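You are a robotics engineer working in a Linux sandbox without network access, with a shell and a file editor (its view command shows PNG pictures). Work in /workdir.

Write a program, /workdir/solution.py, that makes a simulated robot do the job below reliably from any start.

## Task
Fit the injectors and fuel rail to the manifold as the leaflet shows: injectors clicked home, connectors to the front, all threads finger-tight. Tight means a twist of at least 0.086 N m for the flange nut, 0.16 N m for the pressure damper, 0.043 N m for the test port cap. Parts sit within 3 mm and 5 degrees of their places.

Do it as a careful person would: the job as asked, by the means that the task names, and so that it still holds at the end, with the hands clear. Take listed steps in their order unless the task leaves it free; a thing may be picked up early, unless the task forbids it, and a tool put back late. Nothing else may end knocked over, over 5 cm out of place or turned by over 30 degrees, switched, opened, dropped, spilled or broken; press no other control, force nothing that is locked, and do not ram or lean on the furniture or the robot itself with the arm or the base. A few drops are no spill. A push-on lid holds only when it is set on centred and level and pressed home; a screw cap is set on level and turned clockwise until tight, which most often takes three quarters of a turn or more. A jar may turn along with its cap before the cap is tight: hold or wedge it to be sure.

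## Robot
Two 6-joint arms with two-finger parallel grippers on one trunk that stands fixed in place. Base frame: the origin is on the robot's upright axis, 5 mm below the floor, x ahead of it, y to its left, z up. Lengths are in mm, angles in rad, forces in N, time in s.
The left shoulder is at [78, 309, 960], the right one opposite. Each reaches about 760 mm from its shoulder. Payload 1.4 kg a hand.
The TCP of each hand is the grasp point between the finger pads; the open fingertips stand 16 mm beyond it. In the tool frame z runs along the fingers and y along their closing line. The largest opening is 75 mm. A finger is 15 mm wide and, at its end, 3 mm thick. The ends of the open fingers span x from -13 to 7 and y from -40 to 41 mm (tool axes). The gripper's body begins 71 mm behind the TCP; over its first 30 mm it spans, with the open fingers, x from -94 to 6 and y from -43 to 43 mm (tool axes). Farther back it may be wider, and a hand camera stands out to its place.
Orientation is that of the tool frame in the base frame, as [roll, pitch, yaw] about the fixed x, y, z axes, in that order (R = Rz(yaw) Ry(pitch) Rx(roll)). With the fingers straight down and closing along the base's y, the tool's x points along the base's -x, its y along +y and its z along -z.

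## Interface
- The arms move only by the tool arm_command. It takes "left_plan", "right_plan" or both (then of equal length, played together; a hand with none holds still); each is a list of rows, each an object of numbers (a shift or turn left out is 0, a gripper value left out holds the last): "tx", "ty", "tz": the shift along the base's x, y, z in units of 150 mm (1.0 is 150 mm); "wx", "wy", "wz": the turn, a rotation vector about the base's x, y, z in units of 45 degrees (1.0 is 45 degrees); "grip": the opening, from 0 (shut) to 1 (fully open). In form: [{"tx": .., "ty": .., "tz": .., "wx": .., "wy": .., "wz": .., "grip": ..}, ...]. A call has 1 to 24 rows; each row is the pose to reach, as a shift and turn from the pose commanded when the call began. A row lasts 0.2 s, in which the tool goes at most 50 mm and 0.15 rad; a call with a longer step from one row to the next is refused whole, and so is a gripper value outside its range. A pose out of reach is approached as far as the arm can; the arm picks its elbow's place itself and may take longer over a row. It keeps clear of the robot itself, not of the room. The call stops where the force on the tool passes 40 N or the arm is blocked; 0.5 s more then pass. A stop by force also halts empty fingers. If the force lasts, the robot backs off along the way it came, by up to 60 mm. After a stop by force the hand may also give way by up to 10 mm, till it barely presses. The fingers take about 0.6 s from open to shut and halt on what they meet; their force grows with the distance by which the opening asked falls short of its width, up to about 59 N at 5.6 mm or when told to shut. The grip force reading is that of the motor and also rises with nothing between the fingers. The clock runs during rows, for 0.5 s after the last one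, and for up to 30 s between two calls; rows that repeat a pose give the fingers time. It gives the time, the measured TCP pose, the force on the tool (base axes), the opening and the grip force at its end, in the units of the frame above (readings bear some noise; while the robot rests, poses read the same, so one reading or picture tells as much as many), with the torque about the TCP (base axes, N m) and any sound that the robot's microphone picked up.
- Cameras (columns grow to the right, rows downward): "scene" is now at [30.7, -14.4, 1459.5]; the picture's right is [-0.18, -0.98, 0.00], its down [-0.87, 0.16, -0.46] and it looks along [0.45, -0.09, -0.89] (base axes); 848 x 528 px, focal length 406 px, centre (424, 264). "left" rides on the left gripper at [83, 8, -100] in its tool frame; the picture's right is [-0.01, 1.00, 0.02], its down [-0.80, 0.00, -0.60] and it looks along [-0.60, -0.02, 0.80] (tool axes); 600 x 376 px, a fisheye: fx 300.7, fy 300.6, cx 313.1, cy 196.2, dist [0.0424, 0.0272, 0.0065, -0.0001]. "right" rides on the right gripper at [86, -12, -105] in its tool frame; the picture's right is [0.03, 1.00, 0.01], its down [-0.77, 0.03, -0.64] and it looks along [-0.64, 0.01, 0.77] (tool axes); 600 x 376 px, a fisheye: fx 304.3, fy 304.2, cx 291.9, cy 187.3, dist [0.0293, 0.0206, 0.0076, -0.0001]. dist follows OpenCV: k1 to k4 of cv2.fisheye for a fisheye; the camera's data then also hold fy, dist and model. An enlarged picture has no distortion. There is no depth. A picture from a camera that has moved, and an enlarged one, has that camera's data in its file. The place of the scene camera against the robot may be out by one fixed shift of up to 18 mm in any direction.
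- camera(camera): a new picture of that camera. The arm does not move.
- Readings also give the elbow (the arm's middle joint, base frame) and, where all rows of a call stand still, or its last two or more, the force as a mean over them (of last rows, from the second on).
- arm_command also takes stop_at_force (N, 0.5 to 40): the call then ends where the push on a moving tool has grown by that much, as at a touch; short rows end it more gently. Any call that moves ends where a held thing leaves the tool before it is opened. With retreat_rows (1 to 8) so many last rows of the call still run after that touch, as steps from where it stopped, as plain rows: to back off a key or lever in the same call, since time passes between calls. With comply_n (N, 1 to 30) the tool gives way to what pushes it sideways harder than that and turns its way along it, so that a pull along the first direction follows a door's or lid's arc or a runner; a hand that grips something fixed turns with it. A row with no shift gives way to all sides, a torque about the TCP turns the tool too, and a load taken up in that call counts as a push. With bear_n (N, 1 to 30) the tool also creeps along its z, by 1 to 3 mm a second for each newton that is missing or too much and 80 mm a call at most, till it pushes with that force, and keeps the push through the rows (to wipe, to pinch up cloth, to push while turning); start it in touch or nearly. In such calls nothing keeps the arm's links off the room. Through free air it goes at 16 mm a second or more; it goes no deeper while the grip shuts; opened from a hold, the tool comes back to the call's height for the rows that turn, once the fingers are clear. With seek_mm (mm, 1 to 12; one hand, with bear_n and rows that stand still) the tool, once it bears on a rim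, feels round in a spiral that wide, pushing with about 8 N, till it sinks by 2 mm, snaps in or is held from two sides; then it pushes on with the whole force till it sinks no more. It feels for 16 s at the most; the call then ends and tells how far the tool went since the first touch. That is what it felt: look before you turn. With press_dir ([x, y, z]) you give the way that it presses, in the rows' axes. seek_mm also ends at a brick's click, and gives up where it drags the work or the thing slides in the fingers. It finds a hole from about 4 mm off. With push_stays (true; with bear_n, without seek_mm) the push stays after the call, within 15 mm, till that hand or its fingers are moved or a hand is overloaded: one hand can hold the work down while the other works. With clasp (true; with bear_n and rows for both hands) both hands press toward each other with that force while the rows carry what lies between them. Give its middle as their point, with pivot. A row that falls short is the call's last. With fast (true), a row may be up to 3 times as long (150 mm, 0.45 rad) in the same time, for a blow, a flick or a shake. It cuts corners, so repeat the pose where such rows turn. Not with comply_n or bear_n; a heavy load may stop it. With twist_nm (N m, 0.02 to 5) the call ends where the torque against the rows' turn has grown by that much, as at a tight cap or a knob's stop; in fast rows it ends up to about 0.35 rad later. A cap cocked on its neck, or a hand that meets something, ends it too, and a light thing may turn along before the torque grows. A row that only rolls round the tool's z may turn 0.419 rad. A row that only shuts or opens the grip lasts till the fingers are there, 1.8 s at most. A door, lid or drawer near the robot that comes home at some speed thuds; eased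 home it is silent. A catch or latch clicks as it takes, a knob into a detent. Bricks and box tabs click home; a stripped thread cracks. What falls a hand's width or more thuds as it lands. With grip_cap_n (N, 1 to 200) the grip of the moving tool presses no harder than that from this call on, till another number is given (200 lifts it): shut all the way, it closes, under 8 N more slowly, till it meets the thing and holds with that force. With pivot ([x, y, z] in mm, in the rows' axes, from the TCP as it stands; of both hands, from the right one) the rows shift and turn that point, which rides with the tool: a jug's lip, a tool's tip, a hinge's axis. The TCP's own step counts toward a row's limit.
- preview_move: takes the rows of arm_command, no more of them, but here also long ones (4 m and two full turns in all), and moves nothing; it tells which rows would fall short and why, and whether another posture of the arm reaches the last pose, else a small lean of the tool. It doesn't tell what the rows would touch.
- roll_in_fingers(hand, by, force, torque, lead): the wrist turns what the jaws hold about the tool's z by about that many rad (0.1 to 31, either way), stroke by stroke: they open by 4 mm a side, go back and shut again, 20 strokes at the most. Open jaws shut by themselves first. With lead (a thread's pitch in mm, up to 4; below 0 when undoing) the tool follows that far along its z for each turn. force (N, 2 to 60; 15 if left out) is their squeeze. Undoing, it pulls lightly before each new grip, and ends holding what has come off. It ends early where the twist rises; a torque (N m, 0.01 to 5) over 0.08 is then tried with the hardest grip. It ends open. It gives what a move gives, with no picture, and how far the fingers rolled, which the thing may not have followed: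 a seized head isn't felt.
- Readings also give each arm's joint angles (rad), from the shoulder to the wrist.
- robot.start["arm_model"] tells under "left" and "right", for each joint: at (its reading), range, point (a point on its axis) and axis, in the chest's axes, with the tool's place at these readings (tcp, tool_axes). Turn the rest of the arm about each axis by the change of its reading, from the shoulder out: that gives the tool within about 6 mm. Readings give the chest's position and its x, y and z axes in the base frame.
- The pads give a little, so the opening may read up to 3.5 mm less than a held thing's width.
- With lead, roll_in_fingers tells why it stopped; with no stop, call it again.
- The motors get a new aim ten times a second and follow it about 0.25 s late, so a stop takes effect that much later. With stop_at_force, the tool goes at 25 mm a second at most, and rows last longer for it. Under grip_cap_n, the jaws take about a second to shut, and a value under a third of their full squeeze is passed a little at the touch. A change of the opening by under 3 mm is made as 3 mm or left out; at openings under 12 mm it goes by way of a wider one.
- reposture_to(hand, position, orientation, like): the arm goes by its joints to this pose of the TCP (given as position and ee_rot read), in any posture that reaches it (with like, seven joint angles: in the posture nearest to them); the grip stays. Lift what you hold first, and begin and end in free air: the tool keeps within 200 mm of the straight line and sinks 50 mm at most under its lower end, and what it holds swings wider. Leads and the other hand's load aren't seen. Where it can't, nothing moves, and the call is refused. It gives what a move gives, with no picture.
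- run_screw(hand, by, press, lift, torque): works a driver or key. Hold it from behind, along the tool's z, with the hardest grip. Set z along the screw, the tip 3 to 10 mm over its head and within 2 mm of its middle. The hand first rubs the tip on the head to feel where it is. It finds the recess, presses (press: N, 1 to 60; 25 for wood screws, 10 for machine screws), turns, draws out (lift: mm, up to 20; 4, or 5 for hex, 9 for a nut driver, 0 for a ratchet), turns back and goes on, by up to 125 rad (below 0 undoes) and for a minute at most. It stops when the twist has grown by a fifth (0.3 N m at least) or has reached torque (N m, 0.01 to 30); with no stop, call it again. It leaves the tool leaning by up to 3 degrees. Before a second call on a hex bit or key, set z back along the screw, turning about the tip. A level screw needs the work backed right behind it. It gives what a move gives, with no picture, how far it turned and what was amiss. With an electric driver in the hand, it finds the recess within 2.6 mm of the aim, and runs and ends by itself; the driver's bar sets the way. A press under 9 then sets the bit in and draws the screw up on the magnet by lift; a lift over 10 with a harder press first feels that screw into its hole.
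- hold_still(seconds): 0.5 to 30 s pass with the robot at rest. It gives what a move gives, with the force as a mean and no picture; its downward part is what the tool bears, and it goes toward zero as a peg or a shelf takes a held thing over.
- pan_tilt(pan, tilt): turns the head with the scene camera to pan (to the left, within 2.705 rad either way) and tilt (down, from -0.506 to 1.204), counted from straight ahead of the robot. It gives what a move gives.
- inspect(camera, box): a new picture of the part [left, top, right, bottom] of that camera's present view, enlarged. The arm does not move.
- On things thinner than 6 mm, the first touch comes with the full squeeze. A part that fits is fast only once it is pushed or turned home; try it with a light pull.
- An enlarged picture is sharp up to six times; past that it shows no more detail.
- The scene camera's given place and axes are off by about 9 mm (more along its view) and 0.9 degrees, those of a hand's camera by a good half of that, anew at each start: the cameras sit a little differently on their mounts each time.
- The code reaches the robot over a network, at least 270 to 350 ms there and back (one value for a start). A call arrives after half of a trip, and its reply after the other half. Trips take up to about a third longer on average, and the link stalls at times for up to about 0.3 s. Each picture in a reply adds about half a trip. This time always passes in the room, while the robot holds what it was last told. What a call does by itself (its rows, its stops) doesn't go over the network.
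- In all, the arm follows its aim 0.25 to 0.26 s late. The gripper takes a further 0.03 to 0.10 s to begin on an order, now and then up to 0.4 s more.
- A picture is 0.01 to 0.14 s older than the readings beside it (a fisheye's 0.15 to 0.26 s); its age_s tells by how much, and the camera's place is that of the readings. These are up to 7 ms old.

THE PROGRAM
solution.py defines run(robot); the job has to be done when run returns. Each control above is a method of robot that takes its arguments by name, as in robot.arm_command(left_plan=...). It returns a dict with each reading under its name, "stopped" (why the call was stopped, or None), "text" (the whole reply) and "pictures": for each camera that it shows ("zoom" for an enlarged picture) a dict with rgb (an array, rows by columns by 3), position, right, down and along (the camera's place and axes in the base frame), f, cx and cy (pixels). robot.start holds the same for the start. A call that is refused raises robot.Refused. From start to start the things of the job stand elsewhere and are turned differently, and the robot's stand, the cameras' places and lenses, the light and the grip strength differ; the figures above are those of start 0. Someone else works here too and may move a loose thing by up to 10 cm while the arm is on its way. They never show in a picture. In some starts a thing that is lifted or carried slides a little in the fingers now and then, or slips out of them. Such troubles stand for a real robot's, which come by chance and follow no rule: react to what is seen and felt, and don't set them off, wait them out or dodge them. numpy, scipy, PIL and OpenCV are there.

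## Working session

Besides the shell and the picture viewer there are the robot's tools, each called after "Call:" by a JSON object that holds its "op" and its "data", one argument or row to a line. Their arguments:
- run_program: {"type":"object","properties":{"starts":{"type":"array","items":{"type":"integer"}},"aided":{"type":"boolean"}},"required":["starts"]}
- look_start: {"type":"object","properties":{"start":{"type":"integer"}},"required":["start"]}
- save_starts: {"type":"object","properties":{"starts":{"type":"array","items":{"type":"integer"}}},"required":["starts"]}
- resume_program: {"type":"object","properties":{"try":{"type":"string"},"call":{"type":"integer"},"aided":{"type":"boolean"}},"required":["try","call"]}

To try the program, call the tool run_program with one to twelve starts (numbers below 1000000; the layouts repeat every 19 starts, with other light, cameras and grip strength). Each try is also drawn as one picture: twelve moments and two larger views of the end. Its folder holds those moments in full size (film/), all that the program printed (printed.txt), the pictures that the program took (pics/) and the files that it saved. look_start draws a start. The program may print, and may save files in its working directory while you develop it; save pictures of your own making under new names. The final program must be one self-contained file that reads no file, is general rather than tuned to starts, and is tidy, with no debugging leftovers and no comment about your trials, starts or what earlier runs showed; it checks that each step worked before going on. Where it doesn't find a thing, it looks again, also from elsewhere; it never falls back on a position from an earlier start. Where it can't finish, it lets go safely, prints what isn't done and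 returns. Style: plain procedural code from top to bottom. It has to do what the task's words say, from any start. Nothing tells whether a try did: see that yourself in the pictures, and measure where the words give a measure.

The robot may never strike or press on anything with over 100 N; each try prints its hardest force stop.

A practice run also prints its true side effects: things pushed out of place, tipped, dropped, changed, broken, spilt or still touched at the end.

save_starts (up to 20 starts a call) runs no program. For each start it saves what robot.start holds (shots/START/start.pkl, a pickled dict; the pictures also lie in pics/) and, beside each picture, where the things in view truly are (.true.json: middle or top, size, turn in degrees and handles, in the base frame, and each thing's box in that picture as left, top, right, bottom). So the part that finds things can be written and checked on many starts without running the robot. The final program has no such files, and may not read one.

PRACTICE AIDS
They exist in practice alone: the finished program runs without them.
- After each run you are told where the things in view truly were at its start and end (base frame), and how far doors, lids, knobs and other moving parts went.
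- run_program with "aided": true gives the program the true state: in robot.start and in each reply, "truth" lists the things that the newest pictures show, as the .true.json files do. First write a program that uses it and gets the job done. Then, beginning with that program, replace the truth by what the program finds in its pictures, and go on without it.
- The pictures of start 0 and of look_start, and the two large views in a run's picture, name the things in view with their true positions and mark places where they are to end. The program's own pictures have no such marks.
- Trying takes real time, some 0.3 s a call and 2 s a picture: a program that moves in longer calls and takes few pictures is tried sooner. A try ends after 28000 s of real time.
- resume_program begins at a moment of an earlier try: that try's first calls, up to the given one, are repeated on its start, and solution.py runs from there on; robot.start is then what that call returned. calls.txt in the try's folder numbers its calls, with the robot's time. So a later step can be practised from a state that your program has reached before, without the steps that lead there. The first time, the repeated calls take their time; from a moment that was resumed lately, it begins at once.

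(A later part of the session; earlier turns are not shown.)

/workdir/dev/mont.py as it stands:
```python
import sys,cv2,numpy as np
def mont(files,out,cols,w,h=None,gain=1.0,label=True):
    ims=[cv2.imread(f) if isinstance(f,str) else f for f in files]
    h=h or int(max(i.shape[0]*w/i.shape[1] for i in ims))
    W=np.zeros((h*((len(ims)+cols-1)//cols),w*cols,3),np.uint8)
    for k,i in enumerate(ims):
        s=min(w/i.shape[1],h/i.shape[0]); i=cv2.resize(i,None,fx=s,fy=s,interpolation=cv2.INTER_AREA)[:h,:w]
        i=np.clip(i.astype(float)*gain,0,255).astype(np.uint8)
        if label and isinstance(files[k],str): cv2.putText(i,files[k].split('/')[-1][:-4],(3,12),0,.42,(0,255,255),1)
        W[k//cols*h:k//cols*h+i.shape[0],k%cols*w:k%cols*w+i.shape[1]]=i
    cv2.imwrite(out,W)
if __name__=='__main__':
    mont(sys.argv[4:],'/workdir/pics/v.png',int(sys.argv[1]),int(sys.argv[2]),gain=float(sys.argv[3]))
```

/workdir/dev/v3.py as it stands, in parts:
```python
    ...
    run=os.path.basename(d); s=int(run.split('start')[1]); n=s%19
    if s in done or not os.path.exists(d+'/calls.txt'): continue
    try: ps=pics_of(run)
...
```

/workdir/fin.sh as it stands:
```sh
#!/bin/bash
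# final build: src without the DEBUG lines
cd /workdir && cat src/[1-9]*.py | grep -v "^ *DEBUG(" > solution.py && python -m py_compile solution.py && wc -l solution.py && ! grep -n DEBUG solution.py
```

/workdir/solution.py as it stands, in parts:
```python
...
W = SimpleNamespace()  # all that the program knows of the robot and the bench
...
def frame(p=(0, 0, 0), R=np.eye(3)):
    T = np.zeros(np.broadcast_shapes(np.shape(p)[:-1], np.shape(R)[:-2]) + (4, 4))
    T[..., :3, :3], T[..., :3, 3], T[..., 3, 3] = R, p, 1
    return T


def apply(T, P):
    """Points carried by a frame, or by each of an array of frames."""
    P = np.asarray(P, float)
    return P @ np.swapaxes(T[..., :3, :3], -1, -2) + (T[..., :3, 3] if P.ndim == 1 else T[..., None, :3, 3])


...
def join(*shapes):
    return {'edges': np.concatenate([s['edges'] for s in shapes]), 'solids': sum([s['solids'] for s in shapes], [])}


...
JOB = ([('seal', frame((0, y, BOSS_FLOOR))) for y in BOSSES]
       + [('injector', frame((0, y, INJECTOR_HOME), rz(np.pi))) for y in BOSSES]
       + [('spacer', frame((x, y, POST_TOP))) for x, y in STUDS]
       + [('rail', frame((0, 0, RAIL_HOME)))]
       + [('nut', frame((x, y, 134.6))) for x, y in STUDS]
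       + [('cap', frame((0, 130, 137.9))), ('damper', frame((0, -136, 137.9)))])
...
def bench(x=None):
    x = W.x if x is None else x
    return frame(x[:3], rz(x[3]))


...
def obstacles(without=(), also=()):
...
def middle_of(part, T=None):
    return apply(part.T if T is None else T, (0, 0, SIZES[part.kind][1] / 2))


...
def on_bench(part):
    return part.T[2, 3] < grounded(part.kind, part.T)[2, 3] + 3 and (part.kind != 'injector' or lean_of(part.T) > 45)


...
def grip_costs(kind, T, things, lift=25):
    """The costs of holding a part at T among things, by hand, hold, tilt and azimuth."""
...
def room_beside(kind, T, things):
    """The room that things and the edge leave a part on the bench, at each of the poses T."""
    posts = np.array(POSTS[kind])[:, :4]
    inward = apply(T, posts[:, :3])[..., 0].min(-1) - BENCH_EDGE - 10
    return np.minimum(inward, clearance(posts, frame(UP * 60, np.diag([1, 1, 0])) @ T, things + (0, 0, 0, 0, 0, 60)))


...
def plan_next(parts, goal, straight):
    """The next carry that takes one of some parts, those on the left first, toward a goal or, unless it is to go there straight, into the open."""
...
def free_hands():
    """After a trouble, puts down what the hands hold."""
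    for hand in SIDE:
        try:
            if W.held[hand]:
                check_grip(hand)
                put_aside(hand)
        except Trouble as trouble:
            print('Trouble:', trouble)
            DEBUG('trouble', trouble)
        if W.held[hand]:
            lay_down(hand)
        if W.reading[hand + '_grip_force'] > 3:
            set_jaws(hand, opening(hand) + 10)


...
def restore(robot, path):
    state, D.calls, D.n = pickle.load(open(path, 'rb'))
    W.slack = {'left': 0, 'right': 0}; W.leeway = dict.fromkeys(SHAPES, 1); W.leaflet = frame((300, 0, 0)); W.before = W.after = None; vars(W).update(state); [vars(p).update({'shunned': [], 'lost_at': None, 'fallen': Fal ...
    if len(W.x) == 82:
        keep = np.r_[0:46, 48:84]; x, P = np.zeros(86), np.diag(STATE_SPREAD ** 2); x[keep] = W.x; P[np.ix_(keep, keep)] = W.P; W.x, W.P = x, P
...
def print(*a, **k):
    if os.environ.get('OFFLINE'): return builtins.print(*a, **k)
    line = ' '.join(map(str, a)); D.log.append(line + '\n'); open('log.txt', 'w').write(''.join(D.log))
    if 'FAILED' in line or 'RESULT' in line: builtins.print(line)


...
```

View /workdir/pics/v2.png

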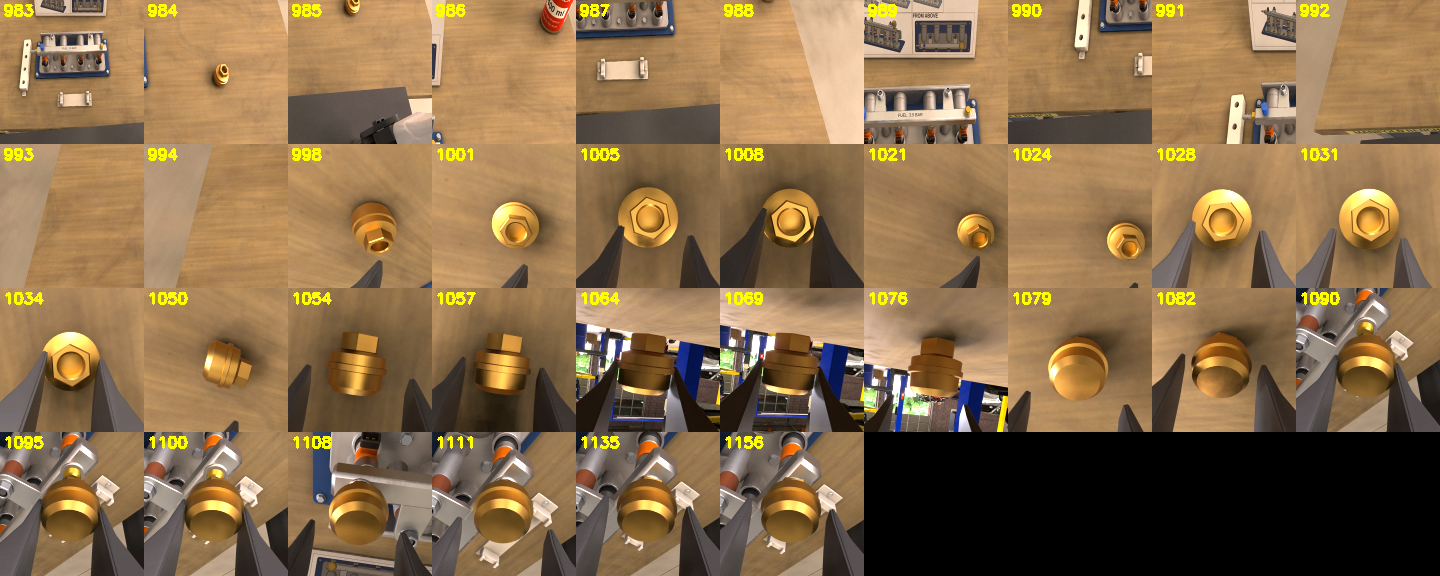

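View /workdir/pics/v3.png

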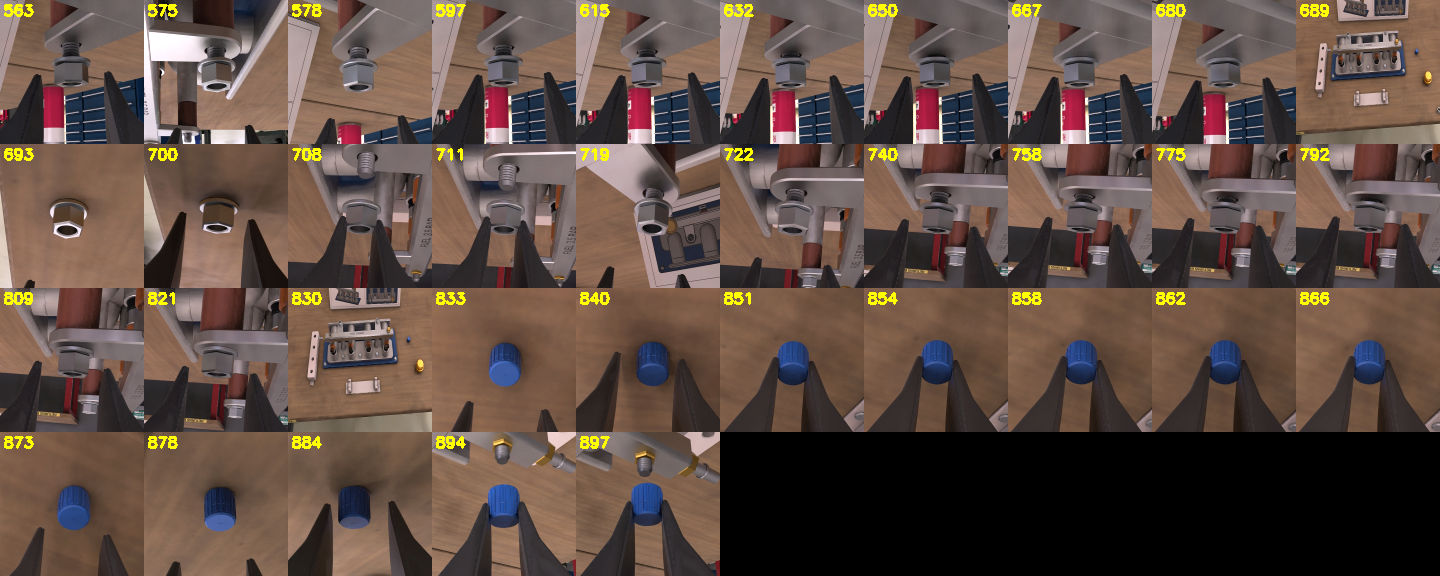

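View /workdir/pics/v.png

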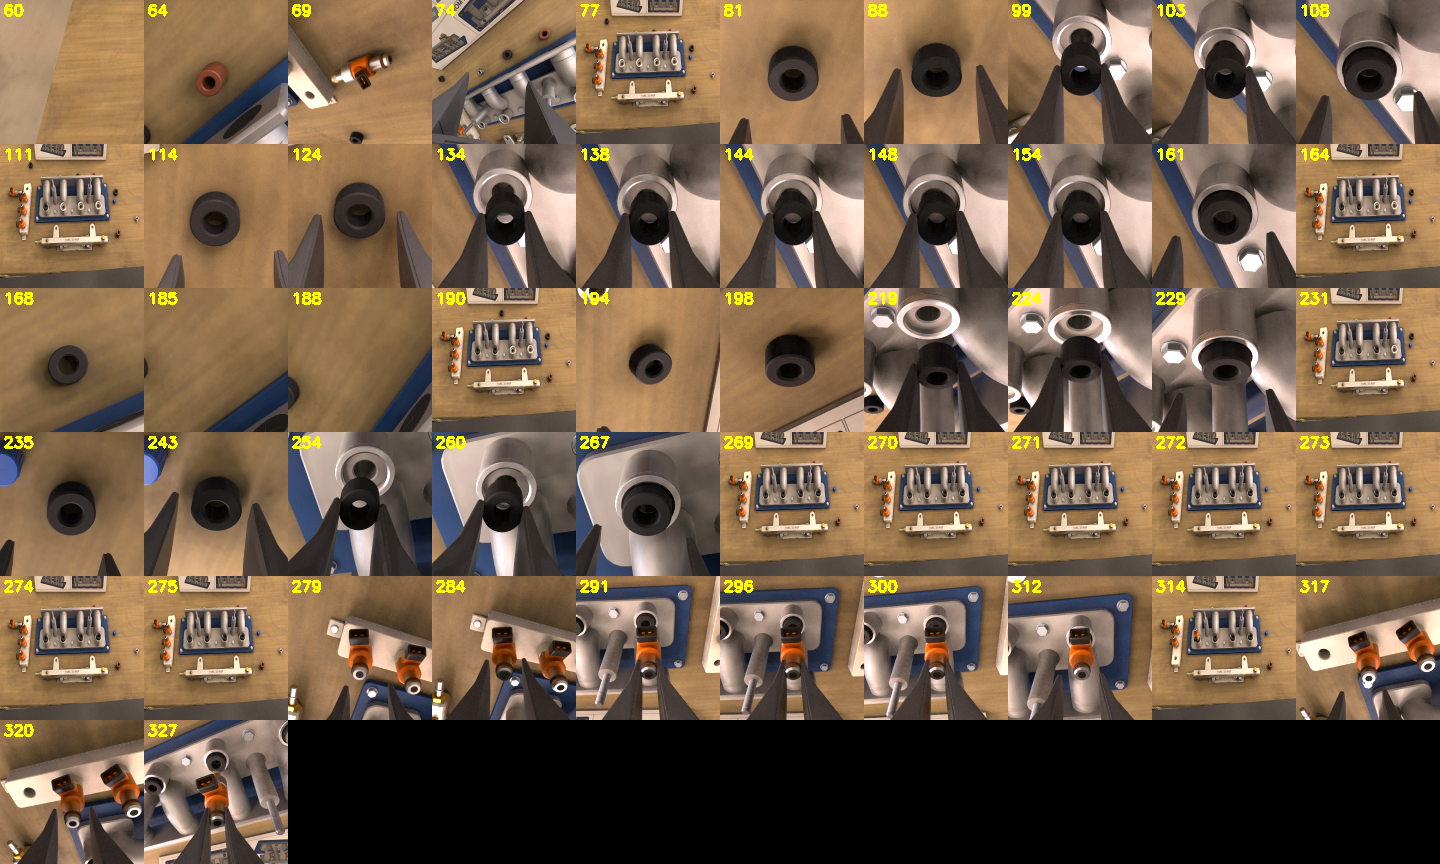

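```bash
cd /workdir && ./fin.sh && cp solution.py dev/final_v5.py && cat > dev/ok.py <<'E'
# ok.py RUN : calls, time and printed lines of each try
import glob,sys
for d in sorted(glob.glob(f'/workdir/runs/{sys.argv[1]}_*')):
    print(d[14:], open(d+'/calls.txt').read().split('\n')[-2:], '|', '; '.join(open(d+'/printed.txt').read().replace('Trouble: ','').splitlines()))
E
```

```text
2168 solution.py
```

Call:
{"op": "run_program", "data": {
  "starts": [264,265,266,267,268,269,270,271,272,273,274,275]
}}

```text
start 264: the program ran to its end; ended at 1731 s after 950 calls; force stops 0; side effects: none; picture: runs/071_start264/film.png
truly, at the start (base frame, mm): injector seal middle [703.0, -161.0, 750.0], turned 53.0 degrees; injector seal middle [120.0, -607.0, 750.0], turned -75.0 degrees; injector seal middle [272.0, -758.0, 750.0], turned -60.0 degrees; injector seal middle [431.0, -21.0, 750.0], turned 32.0 degrees; fuel rail middle [310.0, -279.0, 772.0], turned -129.0 degrees; rail spacer middle [280.0, -694.0, 756.0], turned 45.0 degrees; rail spacer middle [397.0, -525.0, 756.0], turned 51.0 degrees; orange injector middle [492.0, -108.0, 786.0], turned 161.0 degrees; orange injector middle [529.0, -138.0, 786.0], turned 149.0 degrees; orange injector middle [563.0, -166.0, 786.0], turned 167.0 degrees; orange injector middle [600.0, -195.0, 786.0], turned 153.0 degrees; flange nut middle [582.0, -303.0, 749.0], turned 27.0 degrees; flange nut middle [129.0, -542.0, 749.0], turned 112.0 degrees; pressure damper middle [169.0, -459.0, 763.0], turned 125.0 degrees; test port cap middle [559.0, -30.0, 752.0], turned 70.0 degrees
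truly, at the end (base frame, mm): injector seal middle [402.0, -304.0, 798.0], turned -37.0 degrees; injector seal middle [346.0, -372.0, 798.0], turned -114.0 degrees; injector seal middle [291.0, -441.0, 798.0], turned 147.0 degrees; injector seal middle [457.0, -236.0, 798.0], turned 142.0 degrees; fuel rail middle [398.0, -338.0, 867.0], turned -129.0 degrees; rail spacer middle [349.0, -430.0, 860.0], turned 86.0 degrees; rail spacer middle [459.0, -293.0, 860.0], turned 90.0 degrees; orange injector middle [450.0, -230.0, 821.0], turned -128.0 degrees; orange injector middle [395.0, -298.0, 821.0], turned -129.0 degrees; orange injector middle [340.0, -367.0, 821.0], turned -129.0 degrees; orange injector middle [284.0, -435.0, 821.0], turned -128.0 degrees; flange nut middle [459.0, -293.0, 884.0], turned 28.0 degrees; flange nut middle [348.0, -430.0, 884.0], turned -145.0 degrees; pressure damper middle [288.0, -444.0, 901.0], turned -69.0 degrees; test port cap middle [455.0, -237.0, 890.0], turned 110.0 degrees
All parts are fitted.

start 265: the program ran to its end; ended at 2074 s after 1120 calls; force stops 0; side effects: none; picture: runs/071_start265/film.png
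truly, at the start (base frame, mm): injector seal middle [390.0, -327.0, 736.0], turned 155.0 degrees; injector seal middle [389.0, 183.0, 736.0], turned -23.0 degrees; injector seal middle [716.0, -499.0, 736.0], turned 113.0 degrees; injector seal middle [498.0, 179.0, 736.0], turned 81.0 degrees; fuel rail middle [441.0, -137.0, 759.0], turned -89.0 degrees; rail spacer middle [379.0, -185.0, 743.0], turned -95.0 degrees; rail spacer middle [430.0, -444.0, 743.0], turned -68.0 degrees; orange injector middle [426.0, 104.0, 742.0], turned -179.0 degrees; orange injector middle [518.0, 112.0, 772.0], turned -171.0 degrees; orange injector middle [562.0, 112.0, 772.0], turned -153.0 degrees; orange injector middle [610.0, 114.0, 772.0], turned -167.0 degrees; flange nut middle [484.0, 243.0, 736.0], turned 23.0 degrees; flange nut middle [697.0, 261.0, 736.0], turned -33.0 degrees; pressure damper middle [681.0, -170.0, 749.0], turned -99.0 degrees; test port cap middle [478.0, -400.0, 738.0], turned -95.0 degrees
truly, at the end (base frame, mm): injector seal middle [529.0, -185.0, 784.0], turned -134.0 degrees; injector seal middle [525.0, -9.0, 784.0], turned -1.0 degrees; injector seal middle [530.0, -273.0, 784.0], turned 143.0 degrees; injector seal middle [527.0, -97.0, 784.0], turned 63.0 degrees; fuel rail middle [547.0, -125.0, 854.0], turned -89.0 degrees; rail spacer middle [565.0, -53.0, 847.0], turned -135.0 degrees; orange injector middle [522.0, -273.0, 807.0], turned -90.0 degrees; orange injector middle [519.0, -97.0, 807.0], turned -89.0 degrees; orange injector middle [517.0, -9.0, 807.0], turned -91.0 degrees; orange injector middle [520.0, -185.0, 807.0], turned -88.0 degrees; flange nut middle [564.0, -52.0, 870.0], turned 66.0 degrees; flange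 nut middle [567.0, -228.0, 870.0], turned -72.0 degrees; pressure damper middle [530.0, -277.0, 887.0], turned -42.0 degrees; test port cap middle [525.0, -11.0, 876.0], turned -14.0 degrees
All parts are fitted.

start 266: the program ran to its end; ended at 2087 s after 1123 calls; force stops 0; side effects: none; picture: runs/071_start266/film.png
truly, at the start (base frame, mm): injector seal middle [549.0, -347.0, 751.0], turned -7.0 degrees; injector seal middle [390.0, -427.0, 751.0], turned 133.0 degrees; injector seal middle [348.0, 160.0, 751.0], turned -17.0 degrees; injector seal middle [418.0, 372.0, 751.0], turned -152.0 degrees; fuel rail middle [432.0, -40.0, 774.0], turned -86.0 degrees; rail spacer middle [597.0, -385.0, 758.0], turned 137.0 degrees; orange injector middle [449.0, 209.0, 787.0], turned -156.0 degrees; orange injector middle [497.0, 212.0, 787.0], turned -168.0 degrees; orange injector middle [540.0, 214.0, 787.0], turned -150.0 degrees; orange injector middle [588.0, 218.0, 787.0], turned -164.0 degrees; flange nut middle [486.0, 303.0, 751.0], turned -73.0 degrees; flange nut middle [560.0, -289.0, 751.0], turned 144.0 degrees; pressure damper middle [678.0, -424.0, 764.0], turned -84.0 degrees; test port cap middle [569.0, 342.0, 753.0], turned 171.0 degrees
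truly, at the end (base frame, mm): injector seal middle [521.0, -84.0, 799.0], turned 33.0 degrees; injector seal middle [527.0, -172.0, 799.0], turned 134.0 degrees; injector seal middle [515.0, 4.0, 799.0], turned -46.0 degrees; injector seal middle [510.0, 92.0, 799.0], turned -142.0 degrees; fuel rail middle [537.0, -24.0, 869.0], turned -86.0 degrees; rail spacer middle [551.0, 50.0, 862.0], turned -70.0 degrees; rail spacer middle [562.0, -126.0, 862.0], turned 167.0 degrees; orange injector middle [507.0, 3.0, 822.0], turned -87.0 degrees; orange injector middle [513.0, -84.0, 822.0], turned -86.0 degrees; orange injector middle [502.0, 91.0, 822.0], turned -87.0 degrees; orange injector middle [519.0, -172.0, 822.0], turned -85.0 degrees; flange nut middle [551.0, 50.0, 885.0], turned 8.0 degrees; flange nut middle [562.0, -125.0, 885.0], turned -119.0 degrees; pressure damper middle [527.0, -176.0, 902.0], turned 8.0 degrees; test port cap middle [510.0, 89.0, 891.0], turned -158.0 degrees
All parts are fitted.

start 267: the program ran to its end; ended at 1896 s after 974 calls; force stops 0; side effects: none; picture: runs/071_start267/film.png
truly, at the start (base frame, mm): injector seal middle [436.0, -148.0, 745.0], turned -172.0 degrees; injector seal middle [651.0, -125.0, 745.0], turned -173.0 degrees; injector seal middle [264.0, -486.0, 745.0], turned -64.0 degrees; injector seal middle [689.0, -3.0, 745.0], turned 76.0 degrees; fuel rail middle [386.0, -313.0, 767.0], turned -134.0 degrees; rail spacer middle [182.0, -569.0, 751.0], turned 85.0 degrees; rail spacer middle [340.0, -275.0, 751.0], turned -21.0 degrees; orange injector middle [582.0, -159.0, 781.0], turned 156.0 degrees; orange injector middle [617.0, -192.0, 781.0], turned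 144.0 degrees; orange injector middle [647.0, -222.0, 781.0], turned 162.0 degrees; orange injector middle [682.0, -255.0, 781.0], turned 148.0 degrees; flange nut middle [509.0, -121.0, 744.0], turned -77.0 degrees; pressure damper middle [331.0, -582.0, 757.0], turned -37.0 degrees; test port cap middle [449.0, -540.0, 747.0], turned -110.0 degrees
truly, at the end (base frame, mm): injector seal middle [414.0, -409.0, 793.0], turned -50.0 degrees; injector seal middle [475.0, -345.0, 793.0], turned 119.0 degrees; injector seal middle [352.0, -472.0, 793.0], turned -124.0 degrees; injector seal middle [536.0, -282.0, 793.0], turned 36.0 degrees; fuel rail middle [469.0, -379.0, 862.0], turned -134.0 degrees; rail spacer middle [409.0, -467.0, 855.0], turned 125.0 degrees; rail spacer middle [532.0, -341.0, 855.0], turned -122.0 degrees; orange injector middle [530.0, -276.0, 816.0], turned -133.0 degrees; orange injector middle [407.0, -403.0, 816.0], turned -133.0 degrees; orange injector middle [469.0, -340.0, 816.0], turned -132.0 degrees; orange injector middle [346.0, -466.0, 816.0], turned -133.0 degrees; flange nut middle [533.0, -340.0, 879.0], turned -30.0 degrees; flange nut middle [410.0, -466.0, 879.0], turned -140.0 degrees; pressure damper middle [349.0, -474.0, 896.0], turned 65.0 degrees; test port cap middle [534.0, -284.0, 885.0], turned -102.0 degrees
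Trouble: the seal does not sit right
Trouble: the seal does not sit right
All parts are fitted.

start 268: the program ran to its end; ended at 1900 s after 981 calls; force stops 0; side effects: none; picture: runs/071_start268/film.png
truly, at the start (base frame, mm): injector seal middle [504.0, 194.0, 738.0], turned 0.0 degrees; injector seal middle [323.0, -443.0, 738.0], turned -85.0 degrees; injector seal middle [317.0, -249.0, 738.0], turned -5.0 degrees; injector seal middle [697.0, 116.0, 738.0], turned -57.0 degrees; fuel rail middle [398.0, -132.0, 760.0], turned -97.0 degrees; rail spacer middle [362.0, -502.0, 744.0], turned 119.0 degrees; rail spacer middle [493.0, -368.0, 744.0], turned 19.0 degrees; orange injector middle [406.0, 130.0, 741.0], turned -132.0 degrees; orange injector middle [507.0, 105.0, 774.0], turned -179.0 degrees; orange injector middle [550.0, 99.0, 774.0], turned -161.0 degrees; orange injector middle [598.0, 94.0, 774.0], turned -175.0 degrees; flange nut middle [543.0, 240.0, 737.0], turned 86.0 degrees; flange nut middle [495.0, -515.0, 737.0], turned 12.0 degrees; pressure damper middle [367.0, -366.0, 751.0], turned -75.0 degrees; test port cap middle [456.0, 207.0, 740.0], turned 55.0 degrees
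truly, at the end (base frame, mm): injector seal middle [498.0, -16.0, 786.0], turned -20.0 degrees; injector seal middle [468.0, -278.0, 786.0], turned -65.0 degrees; injector seal middle [478.0, -191.0, 786.0], turned -25.0 degrees; injector seal middle [488.0, -104.0, 786.0], turned -87.0 degrees; fuel rail middle [504.0, -135.0, 855.0], turned -97.0 degrees; rail spacer middle [511.0, -240.0, 848.0], turned 159.0 degrees; rail spacer middle [531.0, -65.0, 848.0], turned 81.0 degrees; orange injector middle [459.0, -278.0, 809.0], turned -97.0 degrees; orange injector middle [490.0, -16.0, 809.0], turned -95.0 degrees; orange injector middle [480.0, -103.0, 809.0], turned -97.0 degrees; orange injector middle [469.0, -190.0, 809.0], turned -96.0 degrees; flange nut middle [531.0, -64.0, 872.0], turned 118.0 degrees; flange nut middle [510.0, -239.0, 872.0], turned 135.0 degrees; pressure damper middle [467.0, -283.0, 889.0], turned 43.0 degrees; test port cap middle [498.0, -19.0, 878.0], turned 75.0 degrees
Trouble: the seal does not sit right
Trouble: the spacer is no longer where it was
All parts are fitted.

start 269: the program ran to its end; ended at 1878 s after 991 calls; force stops 0; side effects: none; picture: runs/071_start269/film.png
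truly, at the start (base frame, mm): injector seal middle [484.0, -213.0, 740.0], turned 88.0 degrees; injector seal middle [602.0, 254.0, 740.0], turned -10.0 degrees; injector seal middle [421.0, 415.0, 740.0], turned -143.0 degrees; injector seal middle [454.0, -291.0, 740.0], turned -98.0 degrees; fuel rail middle [378.0, 51.0, 762.0], turned -86.0 degrees; rail spacer middle [638.0, -45.0, 746.0], turned -128.0 degrees; rail spacer middle [452.0, -189.0, 746.0], turned 179.0 degrees; orange injector middle [394.0, 300.0, 776.0], turned -156.0 degrees; orange injector middle [441.0, 304.0, 776.0], turned -168.0 degrees; orange injector middle [485.0, 306.0, 776.0], turned -150.0 degrees; orange injector middle [532.0, 310.0, 776.0], turned -164.0 degrees; flange nut middle [598.0, 325.0, 739.0], turned -94.0 degrees; flange nut middle [564.0, 417.0, 739.0], turned 171.0 degrees; pressure damper middle [350.0, -276.0, 753.0], turned 172.0 degrees; test port cap middle [332.0, -125.0, 742.0], turned 165.0 degrees
truly, at the end (base frame, mm): injector seal middle [467.0, 8.0, 788.0], turned -91.0 degrees; injector seal middle [461.0, 96.0, 788.0], turned -25.0 degrees; injector seal middle [455.0, 183.0, 788.0], turned 178.0 degrees; injector seal middle [474.0, -80.0, 788.0], turned -66.0 degrees; fuel rail middle [482.0, 68.0, 857.0], turned -86.0 degrees; rail spacer middle [509.0, -33.0, 850.0], turned -128.0 degrees; rail spacer middle [497.0, 142.0, 850.0], turned -141.0 degrees; orange injector middle [447.0, 183.0, 811.0], turned -85.0 degrees; orange injector middle [453.0, 95.0, 811.0], turned -86.0 degrees; orange injector middle [459.0, 7.0, 811.0], turned -86.0 degrees; orange injector middle [465.0, -80.0, 811.0], turned -86.0 degrees; flange nut middle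 [508.0, -33.0, 874.0], turned -64.0 degrees; flange nut middle [496.0, 142.0, 874.0], turned 167.0 degrees; pressure damper middle [473.0, -84.0, 891.0], turned -76.0 degrees; test port cap middle [455.0, 181.0, 880.0], turned -141.0 degrees
All parts are fitted.

start 270: the program ran to its end; ended at 1887 s after 995 calls; force stops 0; side effects: none; picture: runs/071_start270/film.png
truly, at the start (base frame, mm): injector seal middle [435.0, -188.0, 749.0], turned -23.0 degrees; injector seal middle [370.0, -321.0, 749.0], turned 144.0 degrees; injector seal middle [607.0, 305.0, 749.0], turned -89.0 degrees; injector seal middle [453.0, -264.0, 749.0], turned 109.0 degrees; fuel rail middle [331.0, 50.0, 771.0], turned -91.0 degrees; rail spacer middle [620.0, -113.0, 755.0], turned -72.0 degrees; orange injector middle [367.0, 297.0, 785.0], turned -161.0 degrees; orange injector middle [415.0, 297.0, 785.0], turned -173.0 degrees; orange injector middle [458.0, 296.0, 785.0], turned -155.0 degrees; orange injector middle [506.0, 296.0, 785.0], turned -169.0 degrees; flange nut middle [568.0, 496.0, 748.0], turned 116.0 degrees; flange nut middle [360.0, 474.0, 748.0], turned -111.0 degrees; pressure damper middle [566.0, -135.0, 761.0], turned -78.0 degrees; test port cap middle [389.0, 456.0, 751.0], turned -155.0 degrees
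truly, at the end (base frame, mm): injector seal middle [418.0, 88.0, 797.0], turned 17.0 degrees; injector seal middle [416.0, -88.0, 797.0], turned -147.0 degrees; injector seal middle [419.0, 176.0, 797.0], turned -69.0 degrees; injector seal middle [417.0, 0.0, 797.0], turned -31.0 degrees; fuel rail middle [436.0, 59.0, 866.0], turned -91.0 degrees; rail spacer middle [454.0, -45.0, 859.0], turned 35.0 degrees; rail spacer middle [456.0, 132.0, 859.0], turned -53.0 degrees; orange injector middle [410.0, 176.0, 820.0], turned -91.0 degrees; orange injector middle [408.0, 0.0, 820.0], turned -88.0 degrees; orange injector middle [409.0, 88.0, 820.0], turned -91.0 degrees; orange injector middle [407.0, -88.0, 820.0], turned -91.0 degrees; flange nut middle [454.0, -44.0, 883.0], turned 113.0 degrees; flange nut middle [456.0, 132.0, 883.0], turned -74.0 degrees; pressure damper middle [415.0, -92.0, 900.0], turned 19.0 degrees; test port cap middle [418.0, 174.0, 889.0], turned -96.0 degrees
Trouble: the spacer could not be lined up
All parts are fitted.

start 271: the program ran to its end; ended at 1876 s after 970 calls; force stops 0; side effects: none; picture: runs/071_start271/film.png
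truly, at the start (base frame, mm): injector seal middle [240.0, 166.0, 747.0], turned -115.0 degrees; injector seal middle [493.0, -232.0, 747.0], turned -37.0 degrees; injector seal middle [320.0, 494.0, 747.0], turned -32.0 degrees; injector seal middle [265.0, 35.0, 747.0], turned -7.0 degrees; fuel rail middle [341.0, 11.0, 770.0], turned -86.0 degrees; rail spacer middle [295.0, -182.0, 754.0], turned -71.0 degrees; rail spacer middle [675.0, -262.0, 754.0], turned 133.0 degrees; orange injector middle [356.0, 260.0, 783.0], turned -156.0 degrees; orange injector middle [403.0, 264.0, 783.0], turned -168.0 degrees; orange injector middle [446.0, 267.0, 783.0], turned -150.0 degrees; orange injector middle [494.0, 271.0, 783.0], turned -164.0 degrees; flange nut middle [466.0, 340.0, 747.0], turned 105.0 degrees; flange nut middle [427.0, -222.0, 747.0], turned 160.0 degrees; pressure damper middle [572.0, -277.0, 760.0], turned 55.0 degrees; test port cap middle [363.0, -365.0, 749.0], turned -59.0 degrees
truly, at the end (base frame, mm): injector seal middle [439.0, -119.0, 795.0], turned -86.0 degrees; injector seal middle [418.0, 144.0, 795.0], turned -92.0 degrees; injector seal middle [432.0, -31.0, 795.0], turned 23.0 degrees; fuel rail middle [446.0, 29.0, 865.0], turned -86.0 degrees; rail spacer middle [473.0, -73.0, 858.0], turned 161.0 degrees; orange injector middle [409.0, 143.0, 818.0], turned -85.0 degrees; orange injector middle [430.0, -120.0, 818.0], turned -86.0 degrees; orange injector middle [416.0, 56.0, 818.0], turned -86.0 degrees; orange injector middle [423.0, -32.0, 818.0], turned -85.0 degrees; flange nut middle [459.0, 103.0, 881.0], turned 160.0 degrees; flange nut middle [473.0, -72.0, 881.0], turned -92.0 degrees; pressure damper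 middle [438.0, -124.0, 898.0], turned 85.0 degrees; test port cap middle [418.0, 142.0, 887.0], turned 100.0 degrees
All parts are fitted.

start 272: the program ran to its end; ended at 1778 s after 963 calls; force stops 0; side effects: none; picture: runs/071_start272/film.png
truly, at the start (base frame, mm): injector seal middle [301.0, -426.0, 744.0], turned -5.0 degrees; injector seal middle [328.0, -563.0, 744.0], turned -116.0 degrees; injector seal middle [376.0, -508.0, 744.0], turned -22.0 degrees; injector seal middle [439.0, 296.0, 744.0], turned 175.0 degrees; fuel rail middle [378.0, -165.0, 766.0], turned -94.0 degrees; rail spacer middle [504.0, -391.0, 750.0], turned 67.0 degrees; rail spacer middle [638.0, 38.0, 750.0], turned -120.0 degrees; orange injector middle [426.0, 80.0, 780.0], turned -164.0 degrees; orange injector middle [474.0, 77.0, 780.0], turned -176.0 degrees; orange injector middle [517.0, 74.0, 780.0], turned -158.0 degrees; orange injector middle [565.0, 72.0, 780.0], turned -172.0 degrees; flange nut middle [308.0, -181.0, 743.0], turned 100.0 degrees; flange nut middle [700.0, -540.0, 743.0], turned -102.0 degrees; pressure damper middle [600.0, -272.0, 756.0], turned -59.0 degrees; test port cap middle [642.0, -258.0, 746.0], turned 147.0 degrees
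truly, at the end (base frame, mm): injector seal middle [466.0, -132.0, 792.0], turned -175.0 degrees; injector seal middle [456.0, -307.0, 792.0], turned 174.0 degrees; injector seal middle [461.0, -220.0, 792.0], turned 28.0 degrees; injector seal middle [472.0, -44.0, 792.0], turned 134.0 degrees; fuel rail middle [484.0, -162.0, 861.0], turned -94.0 degrees; rail spacer middle [496.0, -267.0, 854.0], turned 47.0 degrees; rail spacer middle [507.0, -91.0, 854.0], turned -140.0 degrees; orange injector middle [463.0, -44.0, 815.0], turned -93.0 degrees; orange injector middle [458.0, -131.0, 815.0], turned -92.0 degrees; orange injector middle [453.0, -219.0, 815.0], turned -93.0 degrees; orange injector middle [447.0, -307.0, 815.0], turned -91.0 degrees; flange nut middle [507.0, -90.0, 878.0], turned -116.0 degrees; flange nut middle [496.0, -266.0, 878.0], turned -17.0 degrees; pressure damper middle [455.0, -312.0, 895.0], turned 7.0 degrees; test port cap middle [472.0, -46.0, 884.0], turned -142.0 degrees
All parts are fitted.

start 273: the program ran to its end; ended at 1899 s after 983 calls; force stops 0; side effects: none; picture: runs/071_start273/film.png
truly, at the start (base frame, mm): injector seal middle [329.0, 380.0, 748.0], turned 106.0 degrees; injector seal middle [626.0, -213.0, 748.0], turned 153.0 degrees; injector seal middle [301.0, -44.0, 748.0], turned -58.0 degrees; injector seal middle [302.0, 285.0, 748.0], turned 14.0 degrees; fuel rail middle [360.0, -16.0, 771.0], turned -92.0 degrees; rail spacer middle [390.0, -446.0, 755.0], turned -64.0 degrees; rail spacer middle [464.0, -428.0, 755.0], turned 104.0 degrees; orange injector middle [402.0, 230.0, 784.0], turned -162.0 degrees; orange injector middle [450.0, 228.0, 784.0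], turned -174.0 degrees; orange injector middle [493.0, 226.0, 784.0], turned -156.0 degrees; orange injector middle [541.0, 225.0, 784.0], turned -170.0 degrees; flange nut middle [408.0, 379.0, 747.0], turned -108.0 degrees; flange nut middle [721.0, 114.0, 747.0], turned 28.0 degrees; pressure damper middle [431.0, -234.0, 761.0], turned 65.0 degrees; test port cap middle [486.0, -363.0, 750.0], turned 38.0 degrees
truly, at the end (base frame, mm): injector seal middle [450.0, 107.0, 796.0], turned -95.0 degrees; injector seal middle [442.0, -157.0, 796.0], turned 163.0 degrees; injector seal middle [445.0, -69.0, 796.0], turned -86.0 degrees; fuel rail middle [466.0, -10.0, 866.0], turned -92.0 degrees; rail spacer middle [480.0, -114.0, 859.0], turned -23.0 degrees; orange injector middle [442.0, 107.0, 819.0], turned -91.0 degrees; orange injector middle [436.0, -68.0, 819.0], turned -92.0 degrees; orange injector middle [439.0, 20.0, 819.0], turned -92.0 degrees; orange injector middle [433.0, -157.0, 819.0], turned -90.0 degrees; flange nut middle [487.0, 62.0, 882.0], turned -116.0 degrees; flange nut middle [481.0, -114.0, 882.0], turned 155.0 degrees; pressure damper middle [441.0, -161.0, 899.0], turned -133.0 degrees; test port cap middle [450.0, 105.0, 888.0], turned -142.0 degrees
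All parts are fitted.

start 274: the program ran to its end; ended at 2365 s after 1241 calls; force stops 0; side effects: none; picture: runs/071_start274/film.png
truly, at the start (base frame, mm): injector seal middle [405.0, -382.0, 747.0], turned -121.0 degrees; injector seal middle [433.0, 222.0, 747.0], turned 111.0 degrees; injector seal middle [348.0, 357.0, 747.0], turned 163.0 degrees; injector seal middle [382.0, 296.0, 747.0], turned -119.0 degrees; fuel rail middle [405.0, -87.0, 769.0], turned -87.0 degrees; rail spacer middle [781.0, -357.0, 753.0], turned 79.0 degrees; rail spacer middle [462.0, -362.0, 753.0], turned -106.0 degrees; orange injector middle [389.0, 143.0, 751.0], turned 7.0 degrees; orange injector middle [472.0, 165.0, 783.0], turned -169.0 degrees; orange injector middle [515.0, 167.0, 783.0], turned -151.0 degrees; orange injector middle [563.0, 170.0, 783.0], turned -165.0 degrees; flange nut middle [348.0, 170.0, 746.0], turned -129.0 degrees; flange nut middle [664.0, -119.0, 746.0], turned -1.0 degrees; pressure damper middle [694.0, -275.0, 760.0], turned -163.0 degrees
truly, at the end (base frame, mm): injector seal middle [499.0, -220.0, 795.0], turned -92.0 degrees; injector seal middle [489.0, -44.0, 795.0], turned 81.0 degrees; injector seal middle [484.0, 44.0, 795.0], turned 93.0 degrees; injector seal middle [494.0, -132.0, 795.0], turned 74.0 degrees; fuel rail middle [510.0, -72.0, 864.0], turned -87.0 degrees; rail spacer middle [534.0, -174.0, 857.0], turned 93.0 degrees; rail spacer middle [525.0, 2.0, 857.0], turned -66.0 degrees; orange injector middle [491.0, -220.0, 818.0], turned -87.0 degrees; orange injector middle [481.0, -44.0, 818.0], turned -87.0 degrees; orange injector middle [475.0, 44.0, 818.0],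 turned -87.0 degrees; orange injector middle [486.0, -132.0, 818.0], turned -88.0 degrees; flange nut middle [524.0, 2.0, 881.0], turned -112.0 degrees; flange nut middle [535.0, -173.0, 881.0], turned 163.0 degrees; pressure damper middle [499.0, -224.0, 898.0], turned -116.0 degrees; test port cap middle [484.0, 42.0, 887.0], turned 126.0 degrees
Trouble: the arm was stopped on its way
Trouble: the seal is not between the fingers
Trouble: the fingers did not get a proper hold of the seal
Trouble: the nut is no longer where it was
Trouble: the arm was stopped on its way
Trouble: the damper is not between the fingers
All parts are fitted.

start 275: the program ran to its end; ended at 1783 s after 954 calls; force stops 0; side effects: none; picture: runs/071_start275/film.png
truly, at the start (base frame, mm): injector seal middle [328.0, -453.0, 741.0], turned 167.0 degrees; injector seal middle [422.0, 298.0, 741.0], turned 20.0 degrees; injector seal middle [334.0, 119.0, 741.0], turned -90.0 degrees; injector seal middle [674.0, 178.0, 741.0], turned -118.0 degrees; fuel rail middle [345.0, -88.0, 764.0], turned -97.0 degrees; rail spacer middle [535.0, -497.0, 748.0], turned -102.0 degrees; rail spacer middle [488.0, -320.0, 748.0], turned -149.0 degrees; orange injector middle [389.0, 157.0, 777.0], turned 83.0 degrees; orange injector middle [455.0, 149.0, 777.0], turned -179.0 degrees; orange injector middle [498.0, 143.0, 777.0], turned -161.0 degrees; orange injector middle [545.0, 138.0, 777.0], turned -175.0 degrees; flange nut middle [331.0, 252.0, 741.0], turned 118.0 degrees; flange nut middle [458.0, -431.0, 741.0], turned -61.0 degrees; pressure damper middle [330.0, -312.0, 754.0], turned -28.0 degrees; test port cap middle [518.0, -387.0, 743.0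], turned -124.0 degrees
truly, at the end (base frame, mm): injector seal middle [414.0, -234.0, 789.0], turned 76.0 degrees; injector seal middle [446.0, 28.0, 790.0], turned 38.0 degrees; injector seal middle [425.0, -147.0, 789.0], turned -161.0 degrees; injector seal middle [435.0, -60.0, 789.0], turned -157.0 degrees; fuel rail middle [451.0, -90.0, 859.0], turned -97.0 degrees; rail spacer middle [457.0, -196.0, 852.0], turned -72.0 degrees; orange injector middle [417.0, -146.0, 813.0], turned -97.0 degrees; orange injector middle [427.0, -59.0, 813.0], turned -97.0 degrees; orange injector middle [437.0, 29.0, 813.0], turned -97.0 degrees; orange injector middle [406.0, -233.0, 813.0], turned -97.0 degrees; flange nut middle [478.0, -20.0, 876.0], turned 130.0 degrees; flange nut middle [458.0, -195.0, 876.0], turned 80.0 degrees; pressure damper middle [414.0, -238.0, 892.0], turned 93.0 degrees; test port cap middle [445.0, 26.0, 881.0], turned -15.0 degrees
All parts are fitted.
```

```bash
cd /workdir; cat dev/v1.py | head -20; cat > dev/w1.py <<'E'
# how often a moved part has no plan
exec(open('/workdir/dev/lib.py').read())
def DEBUG(*a): pass
rng=np.random.default_rng(int(sys.argv[1]))
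for n in range(int(sys.argv[1]),19,2):
    restore(SimpleNamespace(start=None),f'/workdir/data/lay{n}.pkl')
    tot=bad=hard=0
    for part in W.parts:
        if part.T is None or part.kind=='rail' or not on_bench(part): continue
        T0=part.T; goal=dict(JOB)[part.kind]; k=0
        while k<6:
            a,r=rng.uniform(0,2*np.pi),rng.uniform(40,100)
            part.T=frame((r*np.cos(a),r*np.sin(a),0))@T0
            p=apply(bench(),middle_of(part)); d=min(norm(p-(78,s*309,960)) for s in (1,-1))
            if room_beside(part.kind,part.T,obstacles([part]))<5 or d>740: continue
            k+=1; tot+=1
            if grip_costs(part.kind,part.T,obstacles([part])).min()<3.5: continue
            try:
                c=plan_next([part],goal,True); what='nudge' if c.nudged else 'pinch' if c.pinch else 'grip'
                if what!='grip': hard+=1; print(' ',n,part.kind,middle_of(part)[:2].round(),round(d),what,round(c.cost,1),flush=True)
            except Trouble: bad+=1; print(' ',n,part.kind,middle_of(part)[:2].round(),round(d),'NONE',flush=True)
        part.T=T0
    print('layout',n,tot,'hard',hard,'bad',bad,flush=True)
E
(OMP_NUM_THREADS=1 timeout 560 python dev/w1.py 0 > /tmp/w0.txt 2>&1 & OMP_NUM_THREADS=1 timeout 560 python dev/w1.py 1 > /tmp/w1.txt 2>&1; wait); grep -hE "layout|NONE|Error" /tmp/w0.txt /tmp/w1.txt
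```

```text
exec(open('/workdir/dev/lib.py').read())
import time
def DEBUG(*a): pass
def setup(n):
    restore(SimpleNamespace(start=None),f'/workdir/data/lay{n}.pkl')
    for p in W.parts: p.home=False
    for kind,goal in JOB[:10]:
        part=[p for p in W.parts if p.kind==kind and not p.home][0]; part.T,part.home=goal,True
    return [p for p in W.parts if p.kind=='rail'][0]
if __name__=='__main__':
    rail=setup(10); print(W.x[:4],[ (p.kind, p.T[:2,3].round()) for p in W.parts if not p.home and p.T is not None])
    rail.T=grounded('rail',frame((-161,-8,0),rz(-5*DEG)@ry(np.pi-17*DEG))); print(rail.T.round(2))
    target=goal_costs('rail',dict(JOB)['rail'],obstacles([rail]))
    things=obstacles([rail])
    for tilts in ((-0.8,-0.3),(-0.3,0.1),(0,0.3),(0.2,0.6),(0.6,1.1)):
        for c in best_pinches(rail,things,WAISTS['rail'][0],tilts):
            T=rail.T@c.grip; c0=c.cost; c=land_rail(c,things,target)
            print(tilts,c.hand,round(c0,1),round(c.cost,1),'z',T[:3,2].round(2),'y',T[:3,1].round(2),c.place[:3,3].round(),round(lean_of(c.place)))
layout 0 60 hard 6 bad 0
layout 2 66 hard 0 bad 0
  4 spacer [ 284. -117.] 682 NONE
layout 4 60 hard 0 bad 1
  6 cap [239.  -5.] 669 NONE
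layout 6 60 hard 3 bad 1
  8 nut [247. -57.] 719 NONE
layout 8 66 hard 7 bad 1
layout 10 60 hard 2 bad 0
  12 cap [235.  82.] 708 NONE
layout 12 60 hard 4 bad 1
layout 14 66 hard 2 bad 0
layout 16 60 hard 3 bad 0
  18 damper [217.  33.] 726 NONE
  1 seal [-85. 482.] 728 NONE
layout 1 60 hard 3 bad 1
layout 3 60 hard 2 bad 0
layout 5 60 hard 0 bad 0
  7 seal [ 246. -199.] 644 NONE
  7 seal [ 235. -265.] 628 NONE
  7 nut [329. 214.] 739 NONE
layout 7 60 hard 1 bad 3
layout 9 60 hard 0 bad 0
layout 11 60 hard 0 bad 0
  13 nut [ 214. -145.] 660 NONE
layout 13 60 hard 3 bad 1
  15 spacer [ 229. -116.] 596 NONE
layout 15 66 hard 2 bad 1
layout 17 60 hard 1 bad 0
```

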